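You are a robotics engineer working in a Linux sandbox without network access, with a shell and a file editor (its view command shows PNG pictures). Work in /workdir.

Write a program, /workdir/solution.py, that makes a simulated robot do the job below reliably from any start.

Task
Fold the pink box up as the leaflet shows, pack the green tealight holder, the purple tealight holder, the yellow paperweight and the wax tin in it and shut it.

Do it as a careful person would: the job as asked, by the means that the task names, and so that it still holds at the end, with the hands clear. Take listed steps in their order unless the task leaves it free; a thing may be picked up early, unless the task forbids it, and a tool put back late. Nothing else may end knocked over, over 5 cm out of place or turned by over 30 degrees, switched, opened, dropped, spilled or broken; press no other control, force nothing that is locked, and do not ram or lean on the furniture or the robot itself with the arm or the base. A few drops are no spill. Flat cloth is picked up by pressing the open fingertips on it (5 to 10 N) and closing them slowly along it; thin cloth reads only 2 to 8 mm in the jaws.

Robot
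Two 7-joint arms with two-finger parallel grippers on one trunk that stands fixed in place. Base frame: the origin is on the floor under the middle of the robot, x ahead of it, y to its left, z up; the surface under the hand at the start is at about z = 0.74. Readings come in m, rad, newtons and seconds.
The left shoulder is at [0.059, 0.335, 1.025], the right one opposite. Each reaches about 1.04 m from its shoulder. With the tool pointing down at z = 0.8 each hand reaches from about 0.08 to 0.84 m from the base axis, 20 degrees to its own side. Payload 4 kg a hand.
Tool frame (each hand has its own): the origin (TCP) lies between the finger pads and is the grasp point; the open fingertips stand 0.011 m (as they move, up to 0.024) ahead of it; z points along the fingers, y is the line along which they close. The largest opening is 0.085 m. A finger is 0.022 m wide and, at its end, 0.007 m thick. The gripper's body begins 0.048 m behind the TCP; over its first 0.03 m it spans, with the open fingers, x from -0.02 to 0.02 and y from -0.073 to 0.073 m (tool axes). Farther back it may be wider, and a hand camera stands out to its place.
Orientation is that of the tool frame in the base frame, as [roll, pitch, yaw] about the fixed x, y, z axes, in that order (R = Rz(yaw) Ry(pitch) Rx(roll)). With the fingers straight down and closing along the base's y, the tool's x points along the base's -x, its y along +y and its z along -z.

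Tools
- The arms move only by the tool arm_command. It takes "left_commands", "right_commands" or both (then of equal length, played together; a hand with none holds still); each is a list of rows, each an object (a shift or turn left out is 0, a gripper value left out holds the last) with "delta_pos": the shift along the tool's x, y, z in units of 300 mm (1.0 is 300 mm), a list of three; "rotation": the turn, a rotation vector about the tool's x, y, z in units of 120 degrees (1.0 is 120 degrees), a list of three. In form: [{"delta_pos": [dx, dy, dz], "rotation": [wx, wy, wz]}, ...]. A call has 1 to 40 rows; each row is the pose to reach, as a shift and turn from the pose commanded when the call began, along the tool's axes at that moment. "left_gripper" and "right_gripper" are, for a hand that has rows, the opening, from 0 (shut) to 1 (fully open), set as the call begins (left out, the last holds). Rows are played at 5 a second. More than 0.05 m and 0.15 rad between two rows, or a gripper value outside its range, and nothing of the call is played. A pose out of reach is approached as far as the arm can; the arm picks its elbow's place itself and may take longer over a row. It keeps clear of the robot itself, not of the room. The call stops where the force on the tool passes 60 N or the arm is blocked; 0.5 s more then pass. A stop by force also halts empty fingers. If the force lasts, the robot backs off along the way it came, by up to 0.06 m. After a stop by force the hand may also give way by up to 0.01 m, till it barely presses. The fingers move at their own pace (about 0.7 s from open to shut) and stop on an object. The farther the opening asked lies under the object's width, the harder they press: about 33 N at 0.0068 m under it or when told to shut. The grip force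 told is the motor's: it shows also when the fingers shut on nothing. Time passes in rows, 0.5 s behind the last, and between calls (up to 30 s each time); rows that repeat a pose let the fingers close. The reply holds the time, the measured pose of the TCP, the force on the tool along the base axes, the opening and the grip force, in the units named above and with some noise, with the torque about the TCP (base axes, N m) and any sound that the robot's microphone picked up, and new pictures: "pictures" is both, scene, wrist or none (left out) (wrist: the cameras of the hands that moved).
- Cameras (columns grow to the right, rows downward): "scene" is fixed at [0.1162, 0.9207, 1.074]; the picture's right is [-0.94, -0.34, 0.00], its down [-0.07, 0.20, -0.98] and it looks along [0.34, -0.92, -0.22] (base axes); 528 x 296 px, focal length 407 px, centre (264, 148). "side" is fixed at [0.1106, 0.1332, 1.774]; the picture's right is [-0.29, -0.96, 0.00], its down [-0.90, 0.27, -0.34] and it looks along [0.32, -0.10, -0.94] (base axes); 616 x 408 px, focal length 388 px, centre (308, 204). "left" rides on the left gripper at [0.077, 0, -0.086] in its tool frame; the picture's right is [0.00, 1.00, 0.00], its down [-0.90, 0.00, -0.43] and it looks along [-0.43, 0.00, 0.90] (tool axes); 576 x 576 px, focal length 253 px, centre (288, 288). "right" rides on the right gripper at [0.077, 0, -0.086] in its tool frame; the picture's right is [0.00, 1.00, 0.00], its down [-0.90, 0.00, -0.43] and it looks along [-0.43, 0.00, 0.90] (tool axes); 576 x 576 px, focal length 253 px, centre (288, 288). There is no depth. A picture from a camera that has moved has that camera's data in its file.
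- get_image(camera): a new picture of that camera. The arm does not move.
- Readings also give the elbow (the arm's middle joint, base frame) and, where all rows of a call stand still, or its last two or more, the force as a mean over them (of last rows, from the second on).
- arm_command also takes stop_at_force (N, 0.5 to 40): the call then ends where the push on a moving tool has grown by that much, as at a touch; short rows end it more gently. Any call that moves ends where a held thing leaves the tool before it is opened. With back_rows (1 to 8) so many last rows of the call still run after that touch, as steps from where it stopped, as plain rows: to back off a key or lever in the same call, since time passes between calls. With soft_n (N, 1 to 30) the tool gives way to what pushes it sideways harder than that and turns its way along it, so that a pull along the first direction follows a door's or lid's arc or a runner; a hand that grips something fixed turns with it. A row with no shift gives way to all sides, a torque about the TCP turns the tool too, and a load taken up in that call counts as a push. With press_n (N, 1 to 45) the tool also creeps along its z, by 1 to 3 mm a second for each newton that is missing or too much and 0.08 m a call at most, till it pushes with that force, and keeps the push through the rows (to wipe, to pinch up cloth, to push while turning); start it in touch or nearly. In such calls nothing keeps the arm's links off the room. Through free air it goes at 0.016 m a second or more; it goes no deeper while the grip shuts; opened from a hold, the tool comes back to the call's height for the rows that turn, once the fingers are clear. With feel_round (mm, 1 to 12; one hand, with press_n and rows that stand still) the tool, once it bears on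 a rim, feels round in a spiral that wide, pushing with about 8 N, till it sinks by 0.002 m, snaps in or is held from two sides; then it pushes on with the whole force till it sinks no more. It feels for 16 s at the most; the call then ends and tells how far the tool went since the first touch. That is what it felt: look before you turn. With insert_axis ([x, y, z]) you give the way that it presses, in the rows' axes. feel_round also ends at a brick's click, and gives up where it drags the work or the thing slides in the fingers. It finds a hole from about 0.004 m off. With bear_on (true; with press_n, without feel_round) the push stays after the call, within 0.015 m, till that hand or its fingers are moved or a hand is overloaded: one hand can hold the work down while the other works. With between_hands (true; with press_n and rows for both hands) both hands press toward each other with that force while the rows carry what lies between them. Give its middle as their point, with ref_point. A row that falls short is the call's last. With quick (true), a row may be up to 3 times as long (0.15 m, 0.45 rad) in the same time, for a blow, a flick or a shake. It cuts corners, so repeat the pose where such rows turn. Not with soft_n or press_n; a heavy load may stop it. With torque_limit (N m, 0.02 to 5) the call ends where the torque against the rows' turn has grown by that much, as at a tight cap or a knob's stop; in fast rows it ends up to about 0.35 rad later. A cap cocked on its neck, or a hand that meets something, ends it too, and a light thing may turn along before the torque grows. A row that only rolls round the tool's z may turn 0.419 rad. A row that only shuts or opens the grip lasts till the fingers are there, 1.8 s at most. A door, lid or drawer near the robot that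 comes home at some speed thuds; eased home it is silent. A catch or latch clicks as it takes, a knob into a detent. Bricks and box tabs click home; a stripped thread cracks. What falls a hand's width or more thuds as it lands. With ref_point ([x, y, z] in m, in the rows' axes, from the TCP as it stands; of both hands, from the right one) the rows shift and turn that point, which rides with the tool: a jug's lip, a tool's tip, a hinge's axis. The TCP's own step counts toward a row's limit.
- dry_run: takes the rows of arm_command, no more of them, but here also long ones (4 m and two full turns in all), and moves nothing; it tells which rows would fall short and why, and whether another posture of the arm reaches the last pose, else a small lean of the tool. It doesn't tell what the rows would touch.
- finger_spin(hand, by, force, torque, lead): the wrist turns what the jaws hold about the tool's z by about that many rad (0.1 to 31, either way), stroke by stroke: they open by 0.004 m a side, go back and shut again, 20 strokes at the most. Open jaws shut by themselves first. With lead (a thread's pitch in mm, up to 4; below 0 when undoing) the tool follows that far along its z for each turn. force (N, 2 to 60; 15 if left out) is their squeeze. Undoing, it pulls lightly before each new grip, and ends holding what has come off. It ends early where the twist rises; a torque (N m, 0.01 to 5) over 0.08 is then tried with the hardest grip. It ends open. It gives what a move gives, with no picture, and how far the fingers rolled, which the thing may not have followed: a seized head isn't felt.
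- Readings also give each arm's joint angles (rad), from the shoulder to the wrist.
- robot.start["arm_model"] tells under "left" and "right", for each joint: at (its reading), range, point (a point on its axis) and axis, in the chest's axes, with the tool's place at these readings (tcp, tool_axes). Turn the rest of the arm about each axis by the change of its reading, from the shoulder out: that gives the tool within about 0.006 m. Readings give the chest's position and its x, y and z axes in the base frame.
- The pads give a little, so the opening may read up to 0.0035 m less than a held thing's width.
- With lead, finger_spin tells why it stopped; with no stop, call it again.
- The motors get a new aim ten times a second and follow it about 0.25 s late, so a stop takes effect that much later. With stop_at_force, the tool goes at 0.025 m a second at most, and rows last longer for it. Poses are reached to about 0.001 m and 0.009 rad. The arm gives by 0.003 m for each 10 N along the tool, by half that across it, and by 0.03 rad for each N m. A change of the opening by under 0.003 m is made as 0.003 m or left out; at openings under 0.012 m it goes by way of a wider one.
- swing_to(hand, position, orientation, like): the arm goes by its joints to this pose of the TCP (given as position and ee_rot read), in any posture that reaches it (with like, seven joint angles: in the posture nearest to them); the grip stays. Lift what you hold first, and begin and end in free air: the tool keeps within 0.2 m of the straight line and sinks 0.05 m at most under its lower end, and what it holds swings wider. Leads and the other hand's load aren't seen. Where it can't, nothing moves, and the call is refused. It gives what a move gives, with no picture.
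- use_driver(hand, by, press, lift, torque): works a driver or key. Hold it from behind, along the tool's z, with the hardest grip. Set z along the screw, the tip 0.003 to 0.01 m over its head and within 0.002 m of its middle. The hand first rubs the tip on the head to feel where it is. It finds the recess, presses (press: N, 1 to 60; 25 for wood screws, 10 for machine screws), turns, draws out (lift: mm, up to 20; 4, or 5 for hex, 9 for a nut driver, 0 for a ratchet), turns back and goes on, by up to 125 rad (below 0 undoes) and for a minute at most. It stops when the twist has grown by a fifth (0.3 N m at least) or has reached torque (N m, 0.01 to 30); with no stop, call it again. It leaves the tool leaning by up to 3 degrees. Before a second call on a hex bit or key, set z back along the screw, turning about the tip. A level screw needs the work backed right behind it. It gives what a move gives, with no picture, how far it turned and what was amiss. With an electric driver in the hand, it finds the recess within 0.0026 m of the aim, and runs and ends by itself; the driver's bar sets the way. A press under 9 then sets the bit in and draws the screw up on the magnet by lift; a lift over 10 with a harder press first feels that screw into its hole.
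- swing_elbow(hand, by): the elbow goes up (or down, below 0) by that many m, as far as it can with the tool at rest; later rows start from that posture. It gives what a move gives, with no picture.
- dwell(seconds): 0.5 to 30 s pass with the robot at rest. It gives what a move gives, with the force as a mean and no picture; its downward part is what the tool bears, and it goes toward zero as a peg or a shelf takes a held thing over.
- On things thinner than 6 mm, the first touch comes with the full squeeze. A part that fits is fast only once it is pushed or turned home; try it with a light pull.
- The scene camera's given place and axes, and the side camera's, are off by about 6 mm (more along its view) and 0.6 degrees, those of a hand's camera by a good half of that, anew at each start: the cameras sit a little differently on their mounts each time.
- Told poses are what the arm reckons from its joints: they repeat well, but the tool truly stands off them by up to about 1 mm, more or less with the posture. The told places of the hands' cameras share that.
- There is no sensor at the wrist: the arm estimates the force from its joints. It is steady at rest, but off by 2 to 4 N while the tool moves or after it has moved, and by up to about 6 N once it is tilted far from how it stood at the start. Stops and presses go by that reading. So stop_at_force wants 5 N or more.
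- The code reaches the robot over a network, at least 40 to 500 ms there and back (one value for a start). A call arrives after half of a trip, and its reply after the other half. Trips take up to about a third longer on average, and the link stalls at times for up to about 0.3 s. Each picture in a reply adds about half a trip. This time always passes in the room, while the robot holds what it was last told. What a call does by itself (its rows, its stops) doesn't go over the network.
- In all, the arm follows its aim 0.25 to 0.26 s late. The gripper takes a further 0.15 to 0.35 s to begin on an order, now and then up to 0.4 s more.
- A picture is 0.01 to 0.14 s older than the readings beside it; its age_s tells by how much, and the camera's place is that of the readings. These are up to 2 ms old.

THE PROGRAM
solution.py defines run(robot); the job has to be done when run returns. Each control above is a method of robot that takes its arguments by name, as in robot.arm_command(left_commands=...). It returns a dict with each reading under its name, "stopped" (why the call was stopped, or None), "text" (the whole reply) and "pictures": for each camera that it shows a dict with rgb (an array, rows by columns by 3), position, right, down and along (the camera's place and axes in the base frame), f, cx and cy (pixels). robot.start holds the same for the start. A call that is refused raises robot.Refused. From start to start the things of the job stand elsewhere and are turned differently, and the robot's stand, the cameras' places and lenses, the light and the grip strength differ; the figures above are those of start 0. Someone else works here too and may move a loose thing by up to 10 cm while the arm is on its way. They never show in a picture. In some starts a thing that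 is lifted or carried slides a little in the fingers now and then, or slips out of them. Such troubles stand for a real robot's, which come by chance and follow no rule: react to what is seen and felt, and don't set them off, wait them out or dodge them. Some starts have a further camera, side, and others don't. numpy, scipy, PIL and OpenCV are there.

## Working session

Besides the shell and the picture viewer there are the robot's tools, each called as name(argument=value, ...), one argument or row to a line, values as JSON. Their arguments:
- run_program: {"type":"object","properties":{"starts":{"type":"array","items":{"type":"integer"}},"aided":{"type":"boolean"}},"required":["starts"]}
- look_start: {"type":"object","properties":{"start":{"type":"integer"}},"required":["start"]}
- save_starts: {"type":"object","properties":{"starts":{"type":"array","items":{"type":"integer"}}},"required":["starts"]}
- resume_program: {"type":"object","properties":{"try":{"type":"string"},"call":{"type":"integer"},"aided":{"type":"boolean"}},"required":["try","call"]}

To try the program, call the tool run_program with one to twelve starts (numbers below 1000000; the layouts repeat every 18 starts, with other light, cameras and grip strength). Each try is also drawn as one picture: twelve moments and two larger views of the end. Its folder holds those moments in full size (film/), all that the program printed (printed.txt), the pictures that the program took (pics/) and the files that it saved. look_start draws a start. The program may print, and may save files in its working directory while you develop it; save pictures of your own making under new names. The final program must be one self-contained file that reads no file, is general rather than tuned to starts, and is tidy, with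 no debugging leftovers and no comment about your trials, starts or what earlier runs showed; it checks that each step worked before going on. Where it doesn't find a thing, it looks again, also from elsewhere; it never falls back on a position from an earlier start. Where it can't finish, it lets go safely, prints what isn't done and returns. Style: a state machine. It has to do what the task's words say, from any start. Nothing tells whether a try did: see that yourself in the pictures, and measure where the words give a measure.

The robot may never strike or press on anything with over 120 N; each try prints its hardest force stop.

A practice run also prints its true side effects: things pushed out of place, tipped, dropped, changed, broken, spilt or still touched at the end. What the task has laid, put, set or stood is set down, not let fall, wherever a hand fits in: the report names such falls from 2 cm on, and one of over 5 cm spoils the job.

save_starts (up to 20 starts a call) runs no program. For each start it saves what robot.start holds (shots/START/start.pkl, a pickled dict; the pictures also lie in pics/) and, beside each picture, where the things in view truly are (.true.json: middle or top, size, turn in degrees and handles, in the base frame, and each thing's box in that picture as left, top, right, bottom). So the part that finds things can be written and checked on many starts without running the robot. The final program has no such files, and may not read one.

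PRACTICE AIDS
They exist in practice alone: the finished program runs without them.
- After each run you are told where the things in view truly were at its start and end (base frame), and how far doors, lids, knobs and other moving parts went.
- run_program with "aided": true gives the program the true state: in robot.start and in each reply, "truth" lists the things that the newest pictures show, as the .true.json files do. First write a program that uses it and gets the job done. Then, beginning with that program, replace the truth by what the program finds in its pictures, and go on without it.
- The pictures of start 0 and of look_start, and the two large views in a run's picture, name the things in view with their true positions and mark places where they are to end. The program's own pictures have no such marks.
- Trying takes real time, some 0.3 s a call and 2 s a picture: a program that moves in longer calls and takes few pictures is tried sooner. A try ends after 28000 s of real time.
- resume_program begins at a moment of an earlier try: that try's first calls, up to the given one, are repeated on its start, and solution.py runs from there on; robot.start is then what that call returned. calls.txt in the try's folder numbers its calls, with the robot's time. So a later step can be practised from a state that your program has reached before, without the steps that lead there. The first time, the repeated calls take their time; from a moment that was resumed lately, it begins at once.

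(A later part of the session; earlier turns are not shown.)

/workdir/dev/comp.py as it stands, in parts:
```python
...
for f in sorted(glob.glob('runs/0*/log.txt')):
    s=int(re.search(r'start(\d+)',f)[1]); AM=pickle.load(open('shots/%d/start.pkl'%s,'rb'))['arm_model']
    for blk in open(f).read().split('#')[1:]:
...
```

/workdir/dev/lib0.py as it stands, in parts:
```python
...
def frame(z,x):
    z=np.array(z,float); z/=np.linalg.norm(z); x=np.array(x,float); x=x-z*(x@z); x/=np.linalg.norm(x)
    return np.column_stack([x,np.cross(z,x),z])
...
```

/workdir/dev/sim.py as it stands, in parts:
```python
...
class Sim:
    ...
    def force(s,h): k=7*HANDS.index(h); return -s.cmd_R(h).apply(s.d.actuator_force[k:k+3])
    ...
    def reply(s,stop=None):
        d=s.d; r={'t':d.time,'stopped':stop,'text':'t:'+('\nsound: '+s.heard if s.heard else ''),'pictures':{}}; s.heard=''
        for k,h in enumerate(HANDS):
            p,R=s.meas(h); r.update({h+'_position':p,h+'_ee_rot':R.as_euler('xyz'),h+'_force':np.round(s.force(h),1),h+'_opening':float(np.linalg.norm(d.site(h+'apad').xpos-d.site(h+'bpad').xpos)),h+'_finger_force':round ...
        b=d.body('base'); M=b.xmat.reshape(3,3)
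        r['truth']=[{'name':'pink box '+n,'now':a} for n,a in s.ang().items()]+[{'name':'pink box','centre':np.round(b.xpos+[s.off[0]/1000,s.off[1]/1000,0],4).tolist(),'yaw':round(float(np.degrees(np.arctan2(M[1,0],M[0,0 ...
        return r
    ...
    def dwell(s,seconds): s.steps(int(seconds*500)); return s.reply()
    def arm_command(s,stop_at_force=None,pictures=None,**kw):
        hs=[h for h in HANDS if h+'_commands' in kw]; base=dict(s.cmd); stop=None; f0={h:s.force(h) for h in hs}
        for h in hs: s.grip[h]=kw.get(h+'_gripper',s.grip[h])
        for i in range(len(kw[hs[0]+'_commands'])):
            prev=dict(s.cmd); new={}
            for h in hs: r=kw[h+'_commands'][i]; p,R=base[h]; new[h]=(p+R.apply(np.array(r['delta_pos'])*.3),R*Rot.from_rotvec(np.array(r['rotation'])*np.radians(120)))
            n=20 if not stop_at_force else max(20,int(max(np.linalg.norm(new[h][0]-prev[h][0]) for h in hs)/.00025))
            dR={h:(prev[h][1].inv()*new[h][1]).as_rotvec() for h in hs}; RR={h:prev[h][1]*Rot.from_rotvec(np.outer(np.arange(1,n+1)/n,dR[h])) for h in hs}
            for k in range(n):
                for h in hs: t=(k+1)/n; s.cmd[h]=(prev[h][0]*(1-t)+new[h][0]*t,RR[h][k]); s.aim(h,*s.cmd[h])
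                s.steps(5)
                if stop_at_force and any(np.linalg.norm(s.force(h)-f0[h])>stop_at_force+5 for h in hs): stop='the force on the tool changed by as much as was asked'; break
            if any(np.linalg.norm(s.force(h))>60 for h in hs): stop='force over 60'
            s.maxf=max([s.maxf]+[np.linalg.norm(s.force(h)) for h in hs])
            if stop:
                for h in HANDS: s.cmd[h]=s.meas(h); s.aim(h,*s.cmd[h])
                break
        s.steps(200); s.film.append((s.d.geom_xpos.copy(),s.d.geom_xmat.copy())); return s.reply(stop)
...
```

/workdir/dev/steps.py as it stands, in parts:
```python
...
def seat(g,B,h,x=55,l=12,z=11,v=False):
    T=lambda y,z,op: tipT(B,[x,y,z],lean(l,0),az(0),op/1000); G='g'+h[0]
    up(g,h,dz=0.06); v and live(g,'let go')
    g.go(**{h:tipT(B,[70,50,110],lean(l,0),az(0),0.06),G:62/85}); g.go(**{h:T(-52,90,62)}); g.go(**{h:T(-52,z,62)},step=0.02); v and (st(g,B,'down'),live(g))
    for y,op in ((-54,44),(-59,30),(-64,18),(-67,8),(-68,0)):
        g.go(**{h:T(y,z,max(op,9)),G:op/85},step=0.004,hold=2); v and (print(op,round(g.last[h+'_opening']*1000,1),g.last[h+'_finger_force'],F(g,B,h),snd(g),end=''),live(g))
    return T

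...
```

View /workdir/dev/a.png

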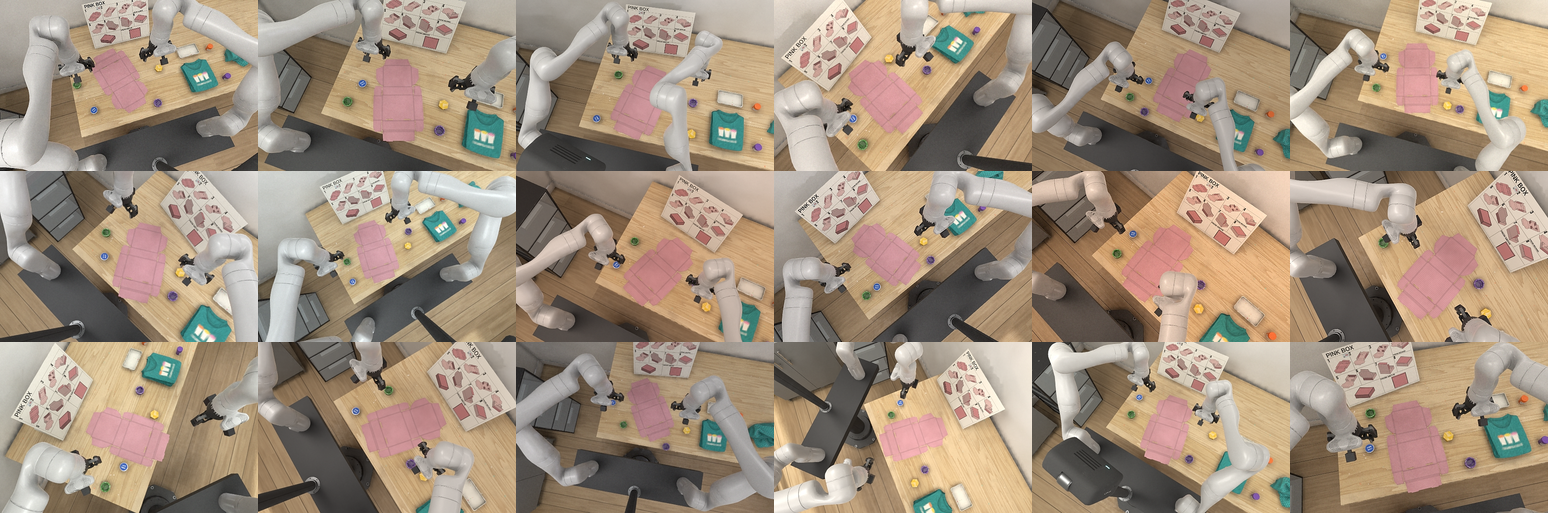

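```bash
cd /workdir
cat > dev/p1.py <<'E'
"""Fold the pink box, pack four things in it and shut it.

Lengths are in millimetres, angles in degrees and forces in newtons. The box frame has its
origin on the table under the middle of the box's floor, x to the right and y toward the lid.
"""
import re

import cv2
import numpy as np
from scipy.ndimage import map_coordinates
from scipy.optimize import least_squares
from scipy.spatial.transform import Rotation

HANDS = ('left', 'right')
UP = np.array([0., 0., 1.])
WIDEST = 85.3           # opening of the fingers
HALF_FINGER = 11.       # half the width of a finger
HALF_TIP = 4.2          # half the thickness of two shut fingertips
REACH = 712.            # from a shoulder to its wrist, with a margin
JOINT_GIVE = np.array([.9, 1.4, 1., .8, .5, 1.5, .5]) * 1e-6    # rad per N mm
TOOL_GIVE = .22         # mm per N


class Trouble(Exception):
    """A step did not work."""


# ---------------------------------------------------------------- geometry

def cos_sin(degrees):
    return np.cos(np.radians(degrees)), np.sin(np.radians(degrees))


def heading(degrees):
    return np.array([*cos_sin(degrees), 0.])


def bearing(vector):
    return np.degrees(np.arctan2(vector[1], vector[0]))


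def wrap(degrees):
    return (degrees + 180) % 360 - 180


def unit(vector):
    return np.asarray(vector, float) / np.linalg.norm(vector)


def turn(axis, degrees):
    return Rotation.from_rotvec(unit(axis) * np.radians(degrees)).as_matrix()


def pose(position, axes):
    result = np.eye(4)
    result[:3, :3], result[:3, 3] = axes, position
    return result


def tool_axes(along, camera_side):
    z = unit(along)
    x = unit(camera_side - z * (camera_side @ z))
    return np.column_stack([x, np.cross(z, x), z])


def moved(frame, points):
    return np.asarray(points, float) @ frame[:3, :3].T + frame[:3, 3]


def shifted(frame, offset):
    return pose(frame[:3, 3] + offset, frame[:3, :3])


def raised(frame, height):
    return shifted(frame, height * UP)


def turn_between(a, b):
    return Rotation.from_matrix(a[:3, :3].T @ b[:3, :3]).as_rotvec()


def blend(a, b, share):
    axes = a[:3, :3] @ Rotation.from_rotvec(turn_between(a, b) * share).as_matrix()
    return pose(a[:3, 3] * (1 - share) + b[:3, 3] * share, axes)


def tilt_to(along):
    """The smallest turn that takes straight down to this direction."""
    axis = np.cross(-UP, along)
    if np.linalg.norm(axis) < 1e-9:
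        return np.eye(3)
    return turn(axis, np.degrees(np.arctan2(np.linalg.norm(axis), -along[2])))


def tip_ahead(gap):
    """How far the fingertips stand ahead of the TCP at this opening."""
    return np.sqrt(57.5 ** 2 - (37 - (WIDEST - gap) / 2) ** 2) - 33


# ---------------------------------------------------------------- arms

class Arms:
    """Moves the two hands and keeps track of what they were told."""

    def __init__(self, robot):
        self.robot = robot
        self.now = dict(robot.start)
        self.model = robot.start['arm_model']
        self.chest = pose(np.array(self.now['chest position']) * 1000, np.array(self.now['chest axes']).T)
        self.aim = {hand: self.pose(hand) for hand in HANDS}
        self.clicks = 0

    def pose(self, hand):
        axes = Rotation.from_euler('xyz', self.now[hand + '_ee_rot']).as_matrix()
        return pose(np.array(self.now[hand + '_position']) * 1000, axes)

    def gap(self, hand):
        return self.now[hand + '_opening'] * 1000

    def tip(self, hand):
        return moved(self.pose(hand), [0, 0, tip_ahead(self.gap(hand))])

    def shoulder(self, hand):
        return moved(self.chest, np.array(self.model[hand]['point'][1]) * 1000)

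    def wrist(self, hand, tool):
        model = self.model[hand]
        return tool[:3, 3] - tool[:3, 2] * 1000 * np.linalg.norm(np.subtract(model['tcp'], model['point'][5]))

    def spare_reach(self, hand, tool):
        return REACH - np.linalg.norm(self.wrist(hand, tool) - self.shoulder(hand))

    def roll(self, hand, tool):
        """The last joint's angle at this pose, if the elbow stays as near as it can to where it is."""
        shoulder, wrist = self.shoulder(hand), self.wrist(hand, tool)
        elbow = np.array(self.now[hand + '_elbow']) * 1000
        upper = np.linalg.norm(elbow - shoulder)
        lower = np.linalg.norm(elbow - self.wrist(hand, self.pose(hand)))
        span, line = min(np.linalg.norm(wrist - shoulder), REACH), unit(wrist - shoulder)
        along = (upper ** 2 - lower ** 2 + span ** 2) / (2 * span)
        aside = unit(elbow - shoulder - line * ((elbow - shoulder) @ line))
        forearm = wrist - shoulder - line * along - aside * np.sqrt(max(upper ** 2 - along ** 2, 0))
        return -bearing(forearm @ tool[:3, :3])

    def compliance(self, hand):
        """How far the fingertips give to a force, in the present posture."""
        model, chain, tip = self.model[hand], self.chest, self.tip(hand)
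        changes = np.degrees(np.subtract(self.now[hand + '_joint angles'], model['at']))
        result = TOOL_GIVE * np.eye(3)
        for point, axis, change, give in zip(np.array(model['point']) * 1000, model['axis'], changes, JOINT_GIVE):
            lever = np.cross(chain[:3, :3] @ axis, tip - moved(chain, point))
            result += give * np.outer(lever, lever)
            spin = turn(axis, change)
            chain = chain @ pose(point - spin @ point, spin)
        return result

    def pushing(self, hand, tool, force):
        """The pose to command so that the hand, stopped at this one, pushes with this force."""
        return shifted(tool, self.compliance(hand) @ force)

    def push(self, hand):
        """The force that the hand exerts, from how far it lags behind its aim."""
        return np.linalg.solve(self.compliance(hand), self.aim[hand][:3, 3] - self.pose(hand)[:3, 3])

    def take(self, reply):
        self.now.update(reply)
        self.clicks += sum(line.count('click') for line in reply['text'].splitlines() if line.startswith('heard'))

    def rows(self, paths, step):
        """Equally long lists of poses through the waypoints, within the limits of a row."""
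        count = max(len(path) for path in paths.values())
        paths = {hand: [self.aim[hand]] + path + path[-1:] * (count - len(path)) for hand, path in paths.items()}
        rows = {hand: [] for hand in paths}
        for i in range(count):
            parts = max(max(np.linalg.norm(path[i + 1][:3, 3] - path[i][:3, 3]) / step,
                            np.linalg.norm(turn_between(path[i], path[i + 1])) / .14) for path in paths.values())
            parts = max(1, int(np.ceil(parts - 1e-6)))
            for hand, path in paths.items():
                rows[hand] += [blend(path[i], path[i + 1], (k + 1) / parts) for k in range(parts)]
        return rows

    def move(self, paths, gap=None, step=40., rest=0, carrying=False, **options):
        """Plays the waypoints. Returns why a touch or a lost load ended it early, or None."""
        paths = {hand: path if isinstance(path, list) else [path] for hand, path in paths.items()}
        paths = {hand: path + path[-1:] * rest for hand, path in paths.items()}
        restarts = 0
        while all(paths.values()):
            rows, call = self.rows(paths, step), dict(options)
            for hand in rows:
                call[hand + '_commands'] = [
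                    {'delta_pos': ((row[:3, 3] - self.aim[hand][:3, 3]) @ self.aim[hand][:3, :3] / 300).tolist(),
                     'rotation': (np.degrees(turn_between(self.aim[hand], row)) / 120).tolist()}
                    for row in rows[hand][:40]]
                if gap is not None:
                    call[hand + '_gripper'] = float(np.clip(gap / WIDEST, 0, 1))
            before = {hand: np.linalg.norm(self.now[hand + '_force']) for hand in HANDS}
            reply = self.robot.arm_command(**call)
            self.take(reply)
            gap, done, why = None, 40, reply['stopped']
            for hand in rows:
                self.aim[hand] = rows[hand][:40][-1]
            if why:
                for hand in HANDS:
                    if hand in rows or np.linalg.norm(self.now[hand + '_force']) < before[hand] / 2:
                        self.aim[hand] = self.pose(hand)
                lost = 'left the tool' in why
                if (lost and carrying) or (not lost and 'stop_at_force' in options):
                    return why
                restarts += 1
                if not lost or restarts > 4:
                    raise Trouble('a move was stopped: ' + why)
                row = re.search(r'in row (\d+)', reply['text'])
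                done = min(int(row.group(1)), len(rows[next(iter(rows))])) - 1 if row else 0
            paths = {hand: rows[hand][done:] for hand in rows}
        return None

    def grip(self, hand, gap):
        self.move({hand: self.aim[hand]}, gap=gap, rest=3)

    def lift(self, *hands, to):
        """Takes the fingertips straight up to this height, unless they are higher."""
        self.move({hand: raised(self.aim[hand], max(to - self.tip(hand)[2], 0)) for hand in hands})

    def rolling(self, hand, start, goal, places):
        """Poses at these places that go from one attitude to the other the way the last joint can turn."""
        ends = []
        for tool in (start, goal):
            ends.append(bearing(tilt_to(tool[:3, 2]).T @ tool[:3, 0]))
        wanted = np.degrees(self.now[hand + '_joint angles'][6]) - self.roll(hand, goal)
        swing = wanted + wrap(ends[1] - ends[0] - wanted)
        poses = []
        for place, share in places(abs(swing)):
            along = unit(start[:3, 2] * (1 - share) + goal[:3, 2] * share)
            poses.append(pose(place, tilt_to(along) @ tool_axes(-UP, heading(ends[0] + swing * share))))
        return poses

    def travel(self, hand, goal, height, gap=None):
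        """Goes up to this height, round the other hand and down to a pose in free air."""
        start = raised(self.aim[hand], max(height - self.tip(hand)[2], 0))
        above = raised(goal, max(height + tip_ahead(0) - goal[2, 3], 0))
        centre = moved(self.pose(HANDS[hand == 'left']), [0, 0, -60])[:2]
        own = 90 if hand == 'left' else -90

        def polar(tool):
            offset = tool[:2, 3] - centre
            return np.array([np.linalg.norm(offset), wrap(bearing(offset) - own), tool[2, 3]])

        def places(swing):
            a, b = polar(start), polar(above)
            legs = [(a, b, 0, 1)]
            if swing > 40 and min(a[0], b[0]) < 240:
                side = np.array([max(240, (a[0] + b[0]) / 2), np.clip((a[1] + b[1]) / 2, -25, 25), max(a[2], b[2])])
                legs = [(a, side, 0, 0), (side, side, 0, 1), (side, b, 1, 1)]
            for p, q, first, last in legs:
                length = np.linalg.norm((q - p) * [1, np.radians(max(p[0], q[0])), 1])
                count = int(max(length / 36, swing * (last - first) / 7.5, 1)) + 1
                for share in np.arange(1, count + 1) / count:
                    radius, angle, z = p + (q - p) * share
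                    yield [*(centre + radius * heading(own + angle)[:2]), z], first + (last - first) * share

        self.move({hand: start})
        self.move({hand: self.rolling(hand, start, above, places) + [goal]}, gap=gap)
        self.arrive(hand, goal)

    def arrive(self, hand, goal):
        """Makes sure that a hand in free air stands where it should."""
        for _ in range(3):
            now = self.pose(hand)
            if np.linalg.norm(now[:3, 3] - goal[:3, 3]) < 2 and np.linalg.norm(turn_between(now, goal)) < .025:
                return
            self.aim[hand] = shifted(self.aim[hand], now[:3, 3] - self.aim[hand][:3, 3])
            self.aim[hand][:3, :3] = now[:3, :3]
            self.move({hand: goal}, rest=1)
        raise Trouble('the %s hand does not get where it should' % hand)
E
```

```text
(no output)
```

```bash
cd /workdir && ls dev runs | head -80 && wc -l dev/*.py
```

```text
dev:
a.png
b.png
comp.py
e1.py
e2.py
e3.py
e4.py
e5.py
e6.py
fit0.py
fit1.py
lay.py
lib0.py
m.py
p1.py
rect.py
side0.png
side1.png
sim.py
steps.py
t1.py
t2.py
t3.py
t4.py
th.py

runs:
002_start17
003_start17
004_start17
005_start17
006_start17
007_start17
008_start17
009_start17
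010_start7
011_start7
012_start7
013_start7
014_start7
015_start7
016_start7
017_start7
018_start7
019_start7
020_start3
020_start7
021_start7
022_start7
023_start7
024_start7
025_start7
026_start7
027_start7
028_start7
029_start7
   25 dev/comp.py
   19 dev/e1.py
   22 dev/e2.py
   29 dev/e3.py
   11 dev/e4.py
   10 dev/e5.py
   13 dev/e6.py
   64 dev/fit0.py
   24 dev/fit1.py
   13 dev/lay.py
  120 dev/lib0.py
   15 dev/m.py
  274 dev/p1.py
   17 dev/rect.py
  132 dev/sim.py
  144 dev/steps.py
   19 dev/t1.py
    2 dev/t2.py
    9 dev/t3.py
    7 dev/t4.py
    8 dev/th.py
  977 total
```

```bash
cd /workdir && cat dev/p1.py
```

```text
"""Fold the pink box, pack four things in it and shut it.

Lengths are in millimetres, angles in degrees and forces in newtons. The box frame has its
origin on the table under the middle of the box's floor, x to the right and y toward the lid.
"""
import re

import cv2
import numpy as np
from scipy.ndimage import map_coordinates
from scipy.optimize import least_squares
from scipy.spatial.transform import Rotation

HANDS = ('left', 'right')
UP = np.array([0., 0., 1.])
WIDEST = 85.3           # opening of the fingers
HALF_FINGER = 11.       # half the width of a finger
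HALF_TIP = 4.2          # half the thickness of two shut fingertips
REACH = 712.            # from a shoulder to its wrist, with a margin
JOINT_GIVE = np.array([.9, 1.4, 1., .8, .5, 1.5, .5]) * 1e-6    # rad per N mm
TOOL_GIVE = .22         # mm per N


class Trouble(Exception):
    """A step did not work."""


# ---------------------------------------------------------------- geometry

def cos_sin(degrees):
    return np.cos(np.radians(degrees)), np.sin(np.radians(degrees))


def heading(degrees):
    return np.array([*cos_sin(degrees), 0.])


def bearing(vector):
    return np.degrees(np.arctan2(vector[1], vector[0]))


def wrap(degrees):
    return (degrees + 180) % 360 - 180


def unit(vector):
    return np.asarray(vector, float) / np.linalg.norm(vector)


def turn(axis, degrees):
    return Rotation.from_rotvec(unit(axis) * np.radians(degrees)).as_matrix()


def pose(position, axes):
    result = np.eye(4)
    result[:3, :3], result[:3, 3] = axes, position
    return result


def tool_axes(along, camera_side):
    z = unit(along)
    x = unit(camera_side - z * (camera_side @ z))
    return np.column_stack([x, np.cross(z, x), z])


def moved(frame, points):
    return np.asarray(points, float) @ frame[:3, :3].T + frame[:3, 3]


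def shifted(frame, offset):
    return pose(frame[:3, 3] + offset, frame[:3, :3])


def raised(frame, height):
    return shifted(frame, height * UP)


def turn_between(a, b):
    return Rotation.from_matrix(a[:3, :3].T @ b[:3, :3]).as_rotvec()


def blend(a, b, share):
    axes = a[:3, :3] @ Rotation.from_rotvec(turn_between(a, b) * share).as_matrix()
    return pose(a[:3, 3] * (1 - share) + b[:3, 3] * share, axes)


def tilt_to(along):
    """The smallest turn that takes straight down to this direction."""
    axis = np.cross(-UP, along)
    if np.linalg.norm(axis) < 1e-9:
        return np.eye(3)
    return turn(axis, np.degrees(np.arctan2(np.linalg.norm(axis), -along[2])))


def tip_ahead(gap):
    """How far the fingertips stand ahead of the TCP at this opening."""
    return np.sqrt(57.5 ** 2 - (37 - (WIDEST - gap) / 2) ** 2) - 33


# ---------------------------------------------------------------- arms

class Arms:
    """Moves the two hands and keeps track of what they were told."""

    def __init__(self, robot):
        self.robot = robot
        self.now = dict(robot.start)
        self.model = robot.start['arm_model']
        self.chest = pose(np.array(self.now['chest position']) * 1000, np.array(self.now['chest axes']).T)
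        self.aim = {hand: self.pose(hand) for hand in HANDS}
        self.clicks = 0

    def pose(self, hand):
        axes = Rotation.from_euler('xyz', self.now[hand + '_ee_rot']).as_matrix()
        return pose(np.array(self.now[hand + '_position']) * 1000, axes)

    def gap(self, hand):
        return self.now[hand + '_opening'] * 1000

    def tip(self, hand):
        return moved(self.pose(hand), [0, 0, tip_ahead(self.gap(hand))])

    def shoulder(self, hand):
        return moved(self.chest, np.array(self.model[hand]['point'][1]) * 1000)

    def wrist(self, hand, tool):
        model = self.model[hand]
        return tool[:3, 3] - tool[:3, 2] * 1000 * np.linalg.norm(np.subtract(model['tcp'], model['point'][5]))

    def spare_reach(self, hand, tool):
        return REACH - np.linalg.norm(self.wrist(hand, tool) - self.shoulder(hand))

    def roll(self, hand, tool):
        """The last joint's angle at this pose, if the elbow stays as near as it can to where it is."""
        shoulder, wrist = self.shoulder(hand), self.wrist(hand, tool)
        elbow = np.array(self.now[hand + '_elbow']) * 1000
        upper = np.linalg.norm(elbow - shoulder)
        lower = np.linalg.norm(elbow - self.wrist(hand, self.pose(hand)))
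        span, line = min(np.linalg.norm(wrist - shoulder), REACH), unit(wrist - shoulder)
        along = (upper ** 2 - lower ** 2 + span ** 2) / (2 * span)
        aside = unit(elbow - shoulder - line * ((elbow - shoulder) @ line))
        forearm = wrist - shoulder - line * along - aside * np.sqrt(max(upper ** 2 - along ** 2, 0))
        return -bearing(forearm @ tool[:3, :3])

    def compliance(self, hand):
        """How far the fingertips give to a force, in the present posture."""
        model, chain, tip = self.model[hand], self.chest, self.tip(hand)
        changes = np.degrees(np.subtract(self.now[hand + '_joint angles'], model['at']))
        result = TOOL_GIVE * np.eye(3)
        for point, axis, change, give in zip(np.array(model['point']) * 1000, model['axis'], changes, JOINT_GIVE):
            lever = np.cross(chain[:3, :3] @ axis, tip - moved(chain, point))
            result += give * np.outer(lever, lever)
            spin = turn(axis, change)
            chain = chain @ pose(point - spin @ point, spin)
        return result

    def pushing(self, hand, tool, force):
        """The pose to command so that the hand, stopped at this one, pushes with this force."""
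        return shifted(tool, self.compliance(hand) @ force)

    def push(self, hand):
        """The force that the hand exerts, from how far it lags behind its aim."""
        return np.linalg.solve(self.compliance(hand), self.aim[hand][:3, 3] - self.pose(hand)[:3, 3])

    def take(self, reply):
        self.now.update(reply)
        self.clicks += sum(line.count('click') for line in reply['text'].splitlines() if line.startswith('heard'))

    def rows(self, paths, step):
        """Equally long lists of poses through the waypoints, within the limits of a row."""
        count = max(len(path) for path in paths.values())
        paths = {hand: [self.aim[hand]] + path + path[-1:] * (count - len(path)) for hand, path in paths.items()}
        rows = {hand: [] for hand in paths}
        for i in range(count):
            parts = max(max(np.linalg.norm(path[i + 1][:3, 3] - path[i][:3, 3]) / step,
                            np.linalg.norm(turn_between(path[i], path[i + 1])) / .14) for path in paths.values())
            parts = max(1, int(np.ceil(parts - 1e-6)))
            for hand, path in paths.items():
                rows[hand] += [blend(path[i], path[i + 1], (k + 1) / parts) for k in range(parts)]
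        return rows

    def move(self, paths, gap=None, step=40., rest=0, carrying=False, **options):
        """Plays the waypoints. Returns why a touch or a lost load ended it early, or None."""
        paths = {hand: path if isinstance(path, list) else [path] for hand, path in paths.items()}
        paths = {hand: path + path[-1:] * rest for hand, path in paths.items()}
        restarts = 0
        while all(paths.values()):
            rows, call = self.rows(paths, step), dict(options)
            for hand in rows:
                call[hand + '_commands'] = [
                    {'delta_pos': ((row[:3, 3] - self.aim[hand][:3, 3]) @ self.aim[hand][:3, :3] / 300).tolist(),
                     'rotation': (np.degrees(turn_between(self.aim[hand], row)) / 120).tolist()}
                    for row in rows[hand][:40]]
                if gap is not None:
                    call[hand + '_gripper'] = float(np.clip(gap / WIDEST, 0, 1))
            before = {hand: np.linalg.norm(self.now[hand + '_force']) for hand in HANDS}
            reply = self.robot.arm_command(**call)
            self.take(reply)
            gap, done, why = None, 40, reply['stopped']
            for hand in rows:
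                self.aim[hand] = rows[hand][:40][-1]
            if why:
                for hand in HANDS:
                    if hand in rows or np.linalg.norm(self.now[hand + '_force']) < before[hand] / 2:
                        self.aim[hand] = self.pose(hand)
                lost = 'left the tool' in why
                if (lost and carrying) or (not lost and 'stop_at_force' in options):
                    return why
                restarts += 1
                if not lost or restarts > 4:
                    raise Trouble('a move was stopped: ' + why)
                row = re.search(r'in row (\d+)', reply['text'])
                done = min(int(row.group(1)), len(rows[next(iter(rows))])) - 1 if row else 0
            paths = {hand: rows[hand][done:] for hand in rows}
        return None

    def grip(self, hand, gap):
        self.move({hand: self.aim[hand]}, gap=gap, rest=3)

    def lift(self, *hands, to):
        """Takes the fingertips straight up to this height, unless they are higher."""
        self.move({hand: raised(self.aim[hand], max(to - self.tip(hand)[2], 0)) for hand in hands})

    def rolling(self, hand, start, goal, places):
        """Poses at these places that go from one attitude to the other the way the last joint can turn."""
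        ends = []
        for tool in (start, goal):
            ends.append(bearing(tilt_to(tool[:3, 2]).T @ tool[:3, 0]))
        wanted = np.degrees(self.now[hand + '_joint angles'][6]) - self.roll(hand, goal)
        swing = wanted + wrap(ends[1] - ends[0] - wanted)
        poses = []
        for place, share in places(abs(swing)):
            along = unit(start[:3, 2] * (1 - share) + goal[:3, 2] * share)
            poses.append(pose(place, tilt_to(along) @ tool_axes(-UP, heading(ends[0] + swing * share))))
        return poses

    def travel(self, hand, goal, height, gap=None):
        """Goes up to this height, round the other hand and down to a pose in free air."""
        start = raised(self.aim[hand], max(height - self.tip(hand)[2], 0))
        above = raised(goal, max(height + tip_ahead(0) - goal[2, 3], 0))
        centre = moved(self.pose(HANDS[hand == 'left']), [0, 0, -60])[:2]
        own = 90 if hand == 'left' else -90

        def polar(tool):
            offset = tool[:2, 3] - centre
            return np.array([np.linalg.norm(offset), wrap(bearing(offset) - own), tool[2, 3]])

        def places(swing):
            a, b = polar(start), polar(above)
            legs = [(a, b, 0, 1)]
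            if swing > 40 and min(a[0], b[0]) < 240:
                side = np.array([max(240, (a[0] + b[0]) / 2), np.clip((a[1] + b[1]) / 2, -25, 25), max(a[2], b[2])])
                legs = [(a, side, 0, 0), (side, side, 0, 1), (side, b, 1, 1)]
            for p, q, first, last in legs:
                length = np.linalg.norm((q - p) * [1, np.radians(max(p[0], q[0])), 1])
                count = int(max(length / 36, swing * (last - first) / 7.5, 1)) + 1
                for share in np.arange(1, count + 1) / count:
                    radius, angle, z = p + (q - p) * share
                    yield [*(centre + radius * heading(own + angle)[:2]), z], first + (last - first) * share

        self.move({hand: start})
        self.move({hand: self.rolling(hand, start, above, places) + [goal]}, gap=gap)
        self.arrive(hand, goal)

    def arrive(self, hand, goal):
        """Makes sure that a hand in free air stands where it should."""
        for _ in range(3):
            now = self.pose(hand)
            if np.linalg.norm(now[:3, 3] - goal[:3, 3]) < 2 and np.linalg.norm(turn_between(now, goal)) < .025:
                return
            self.aim[hand] = shifted(self.aim[hand], now[:3, 3] - self.aim[hand][:3, 3])
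            self.aim[hand][:3, :3] = now[:3, :3]
            self.move({hand: goal}, rest=1)
        raise Trouble('the %s hand does not get where it should' % hand)
```

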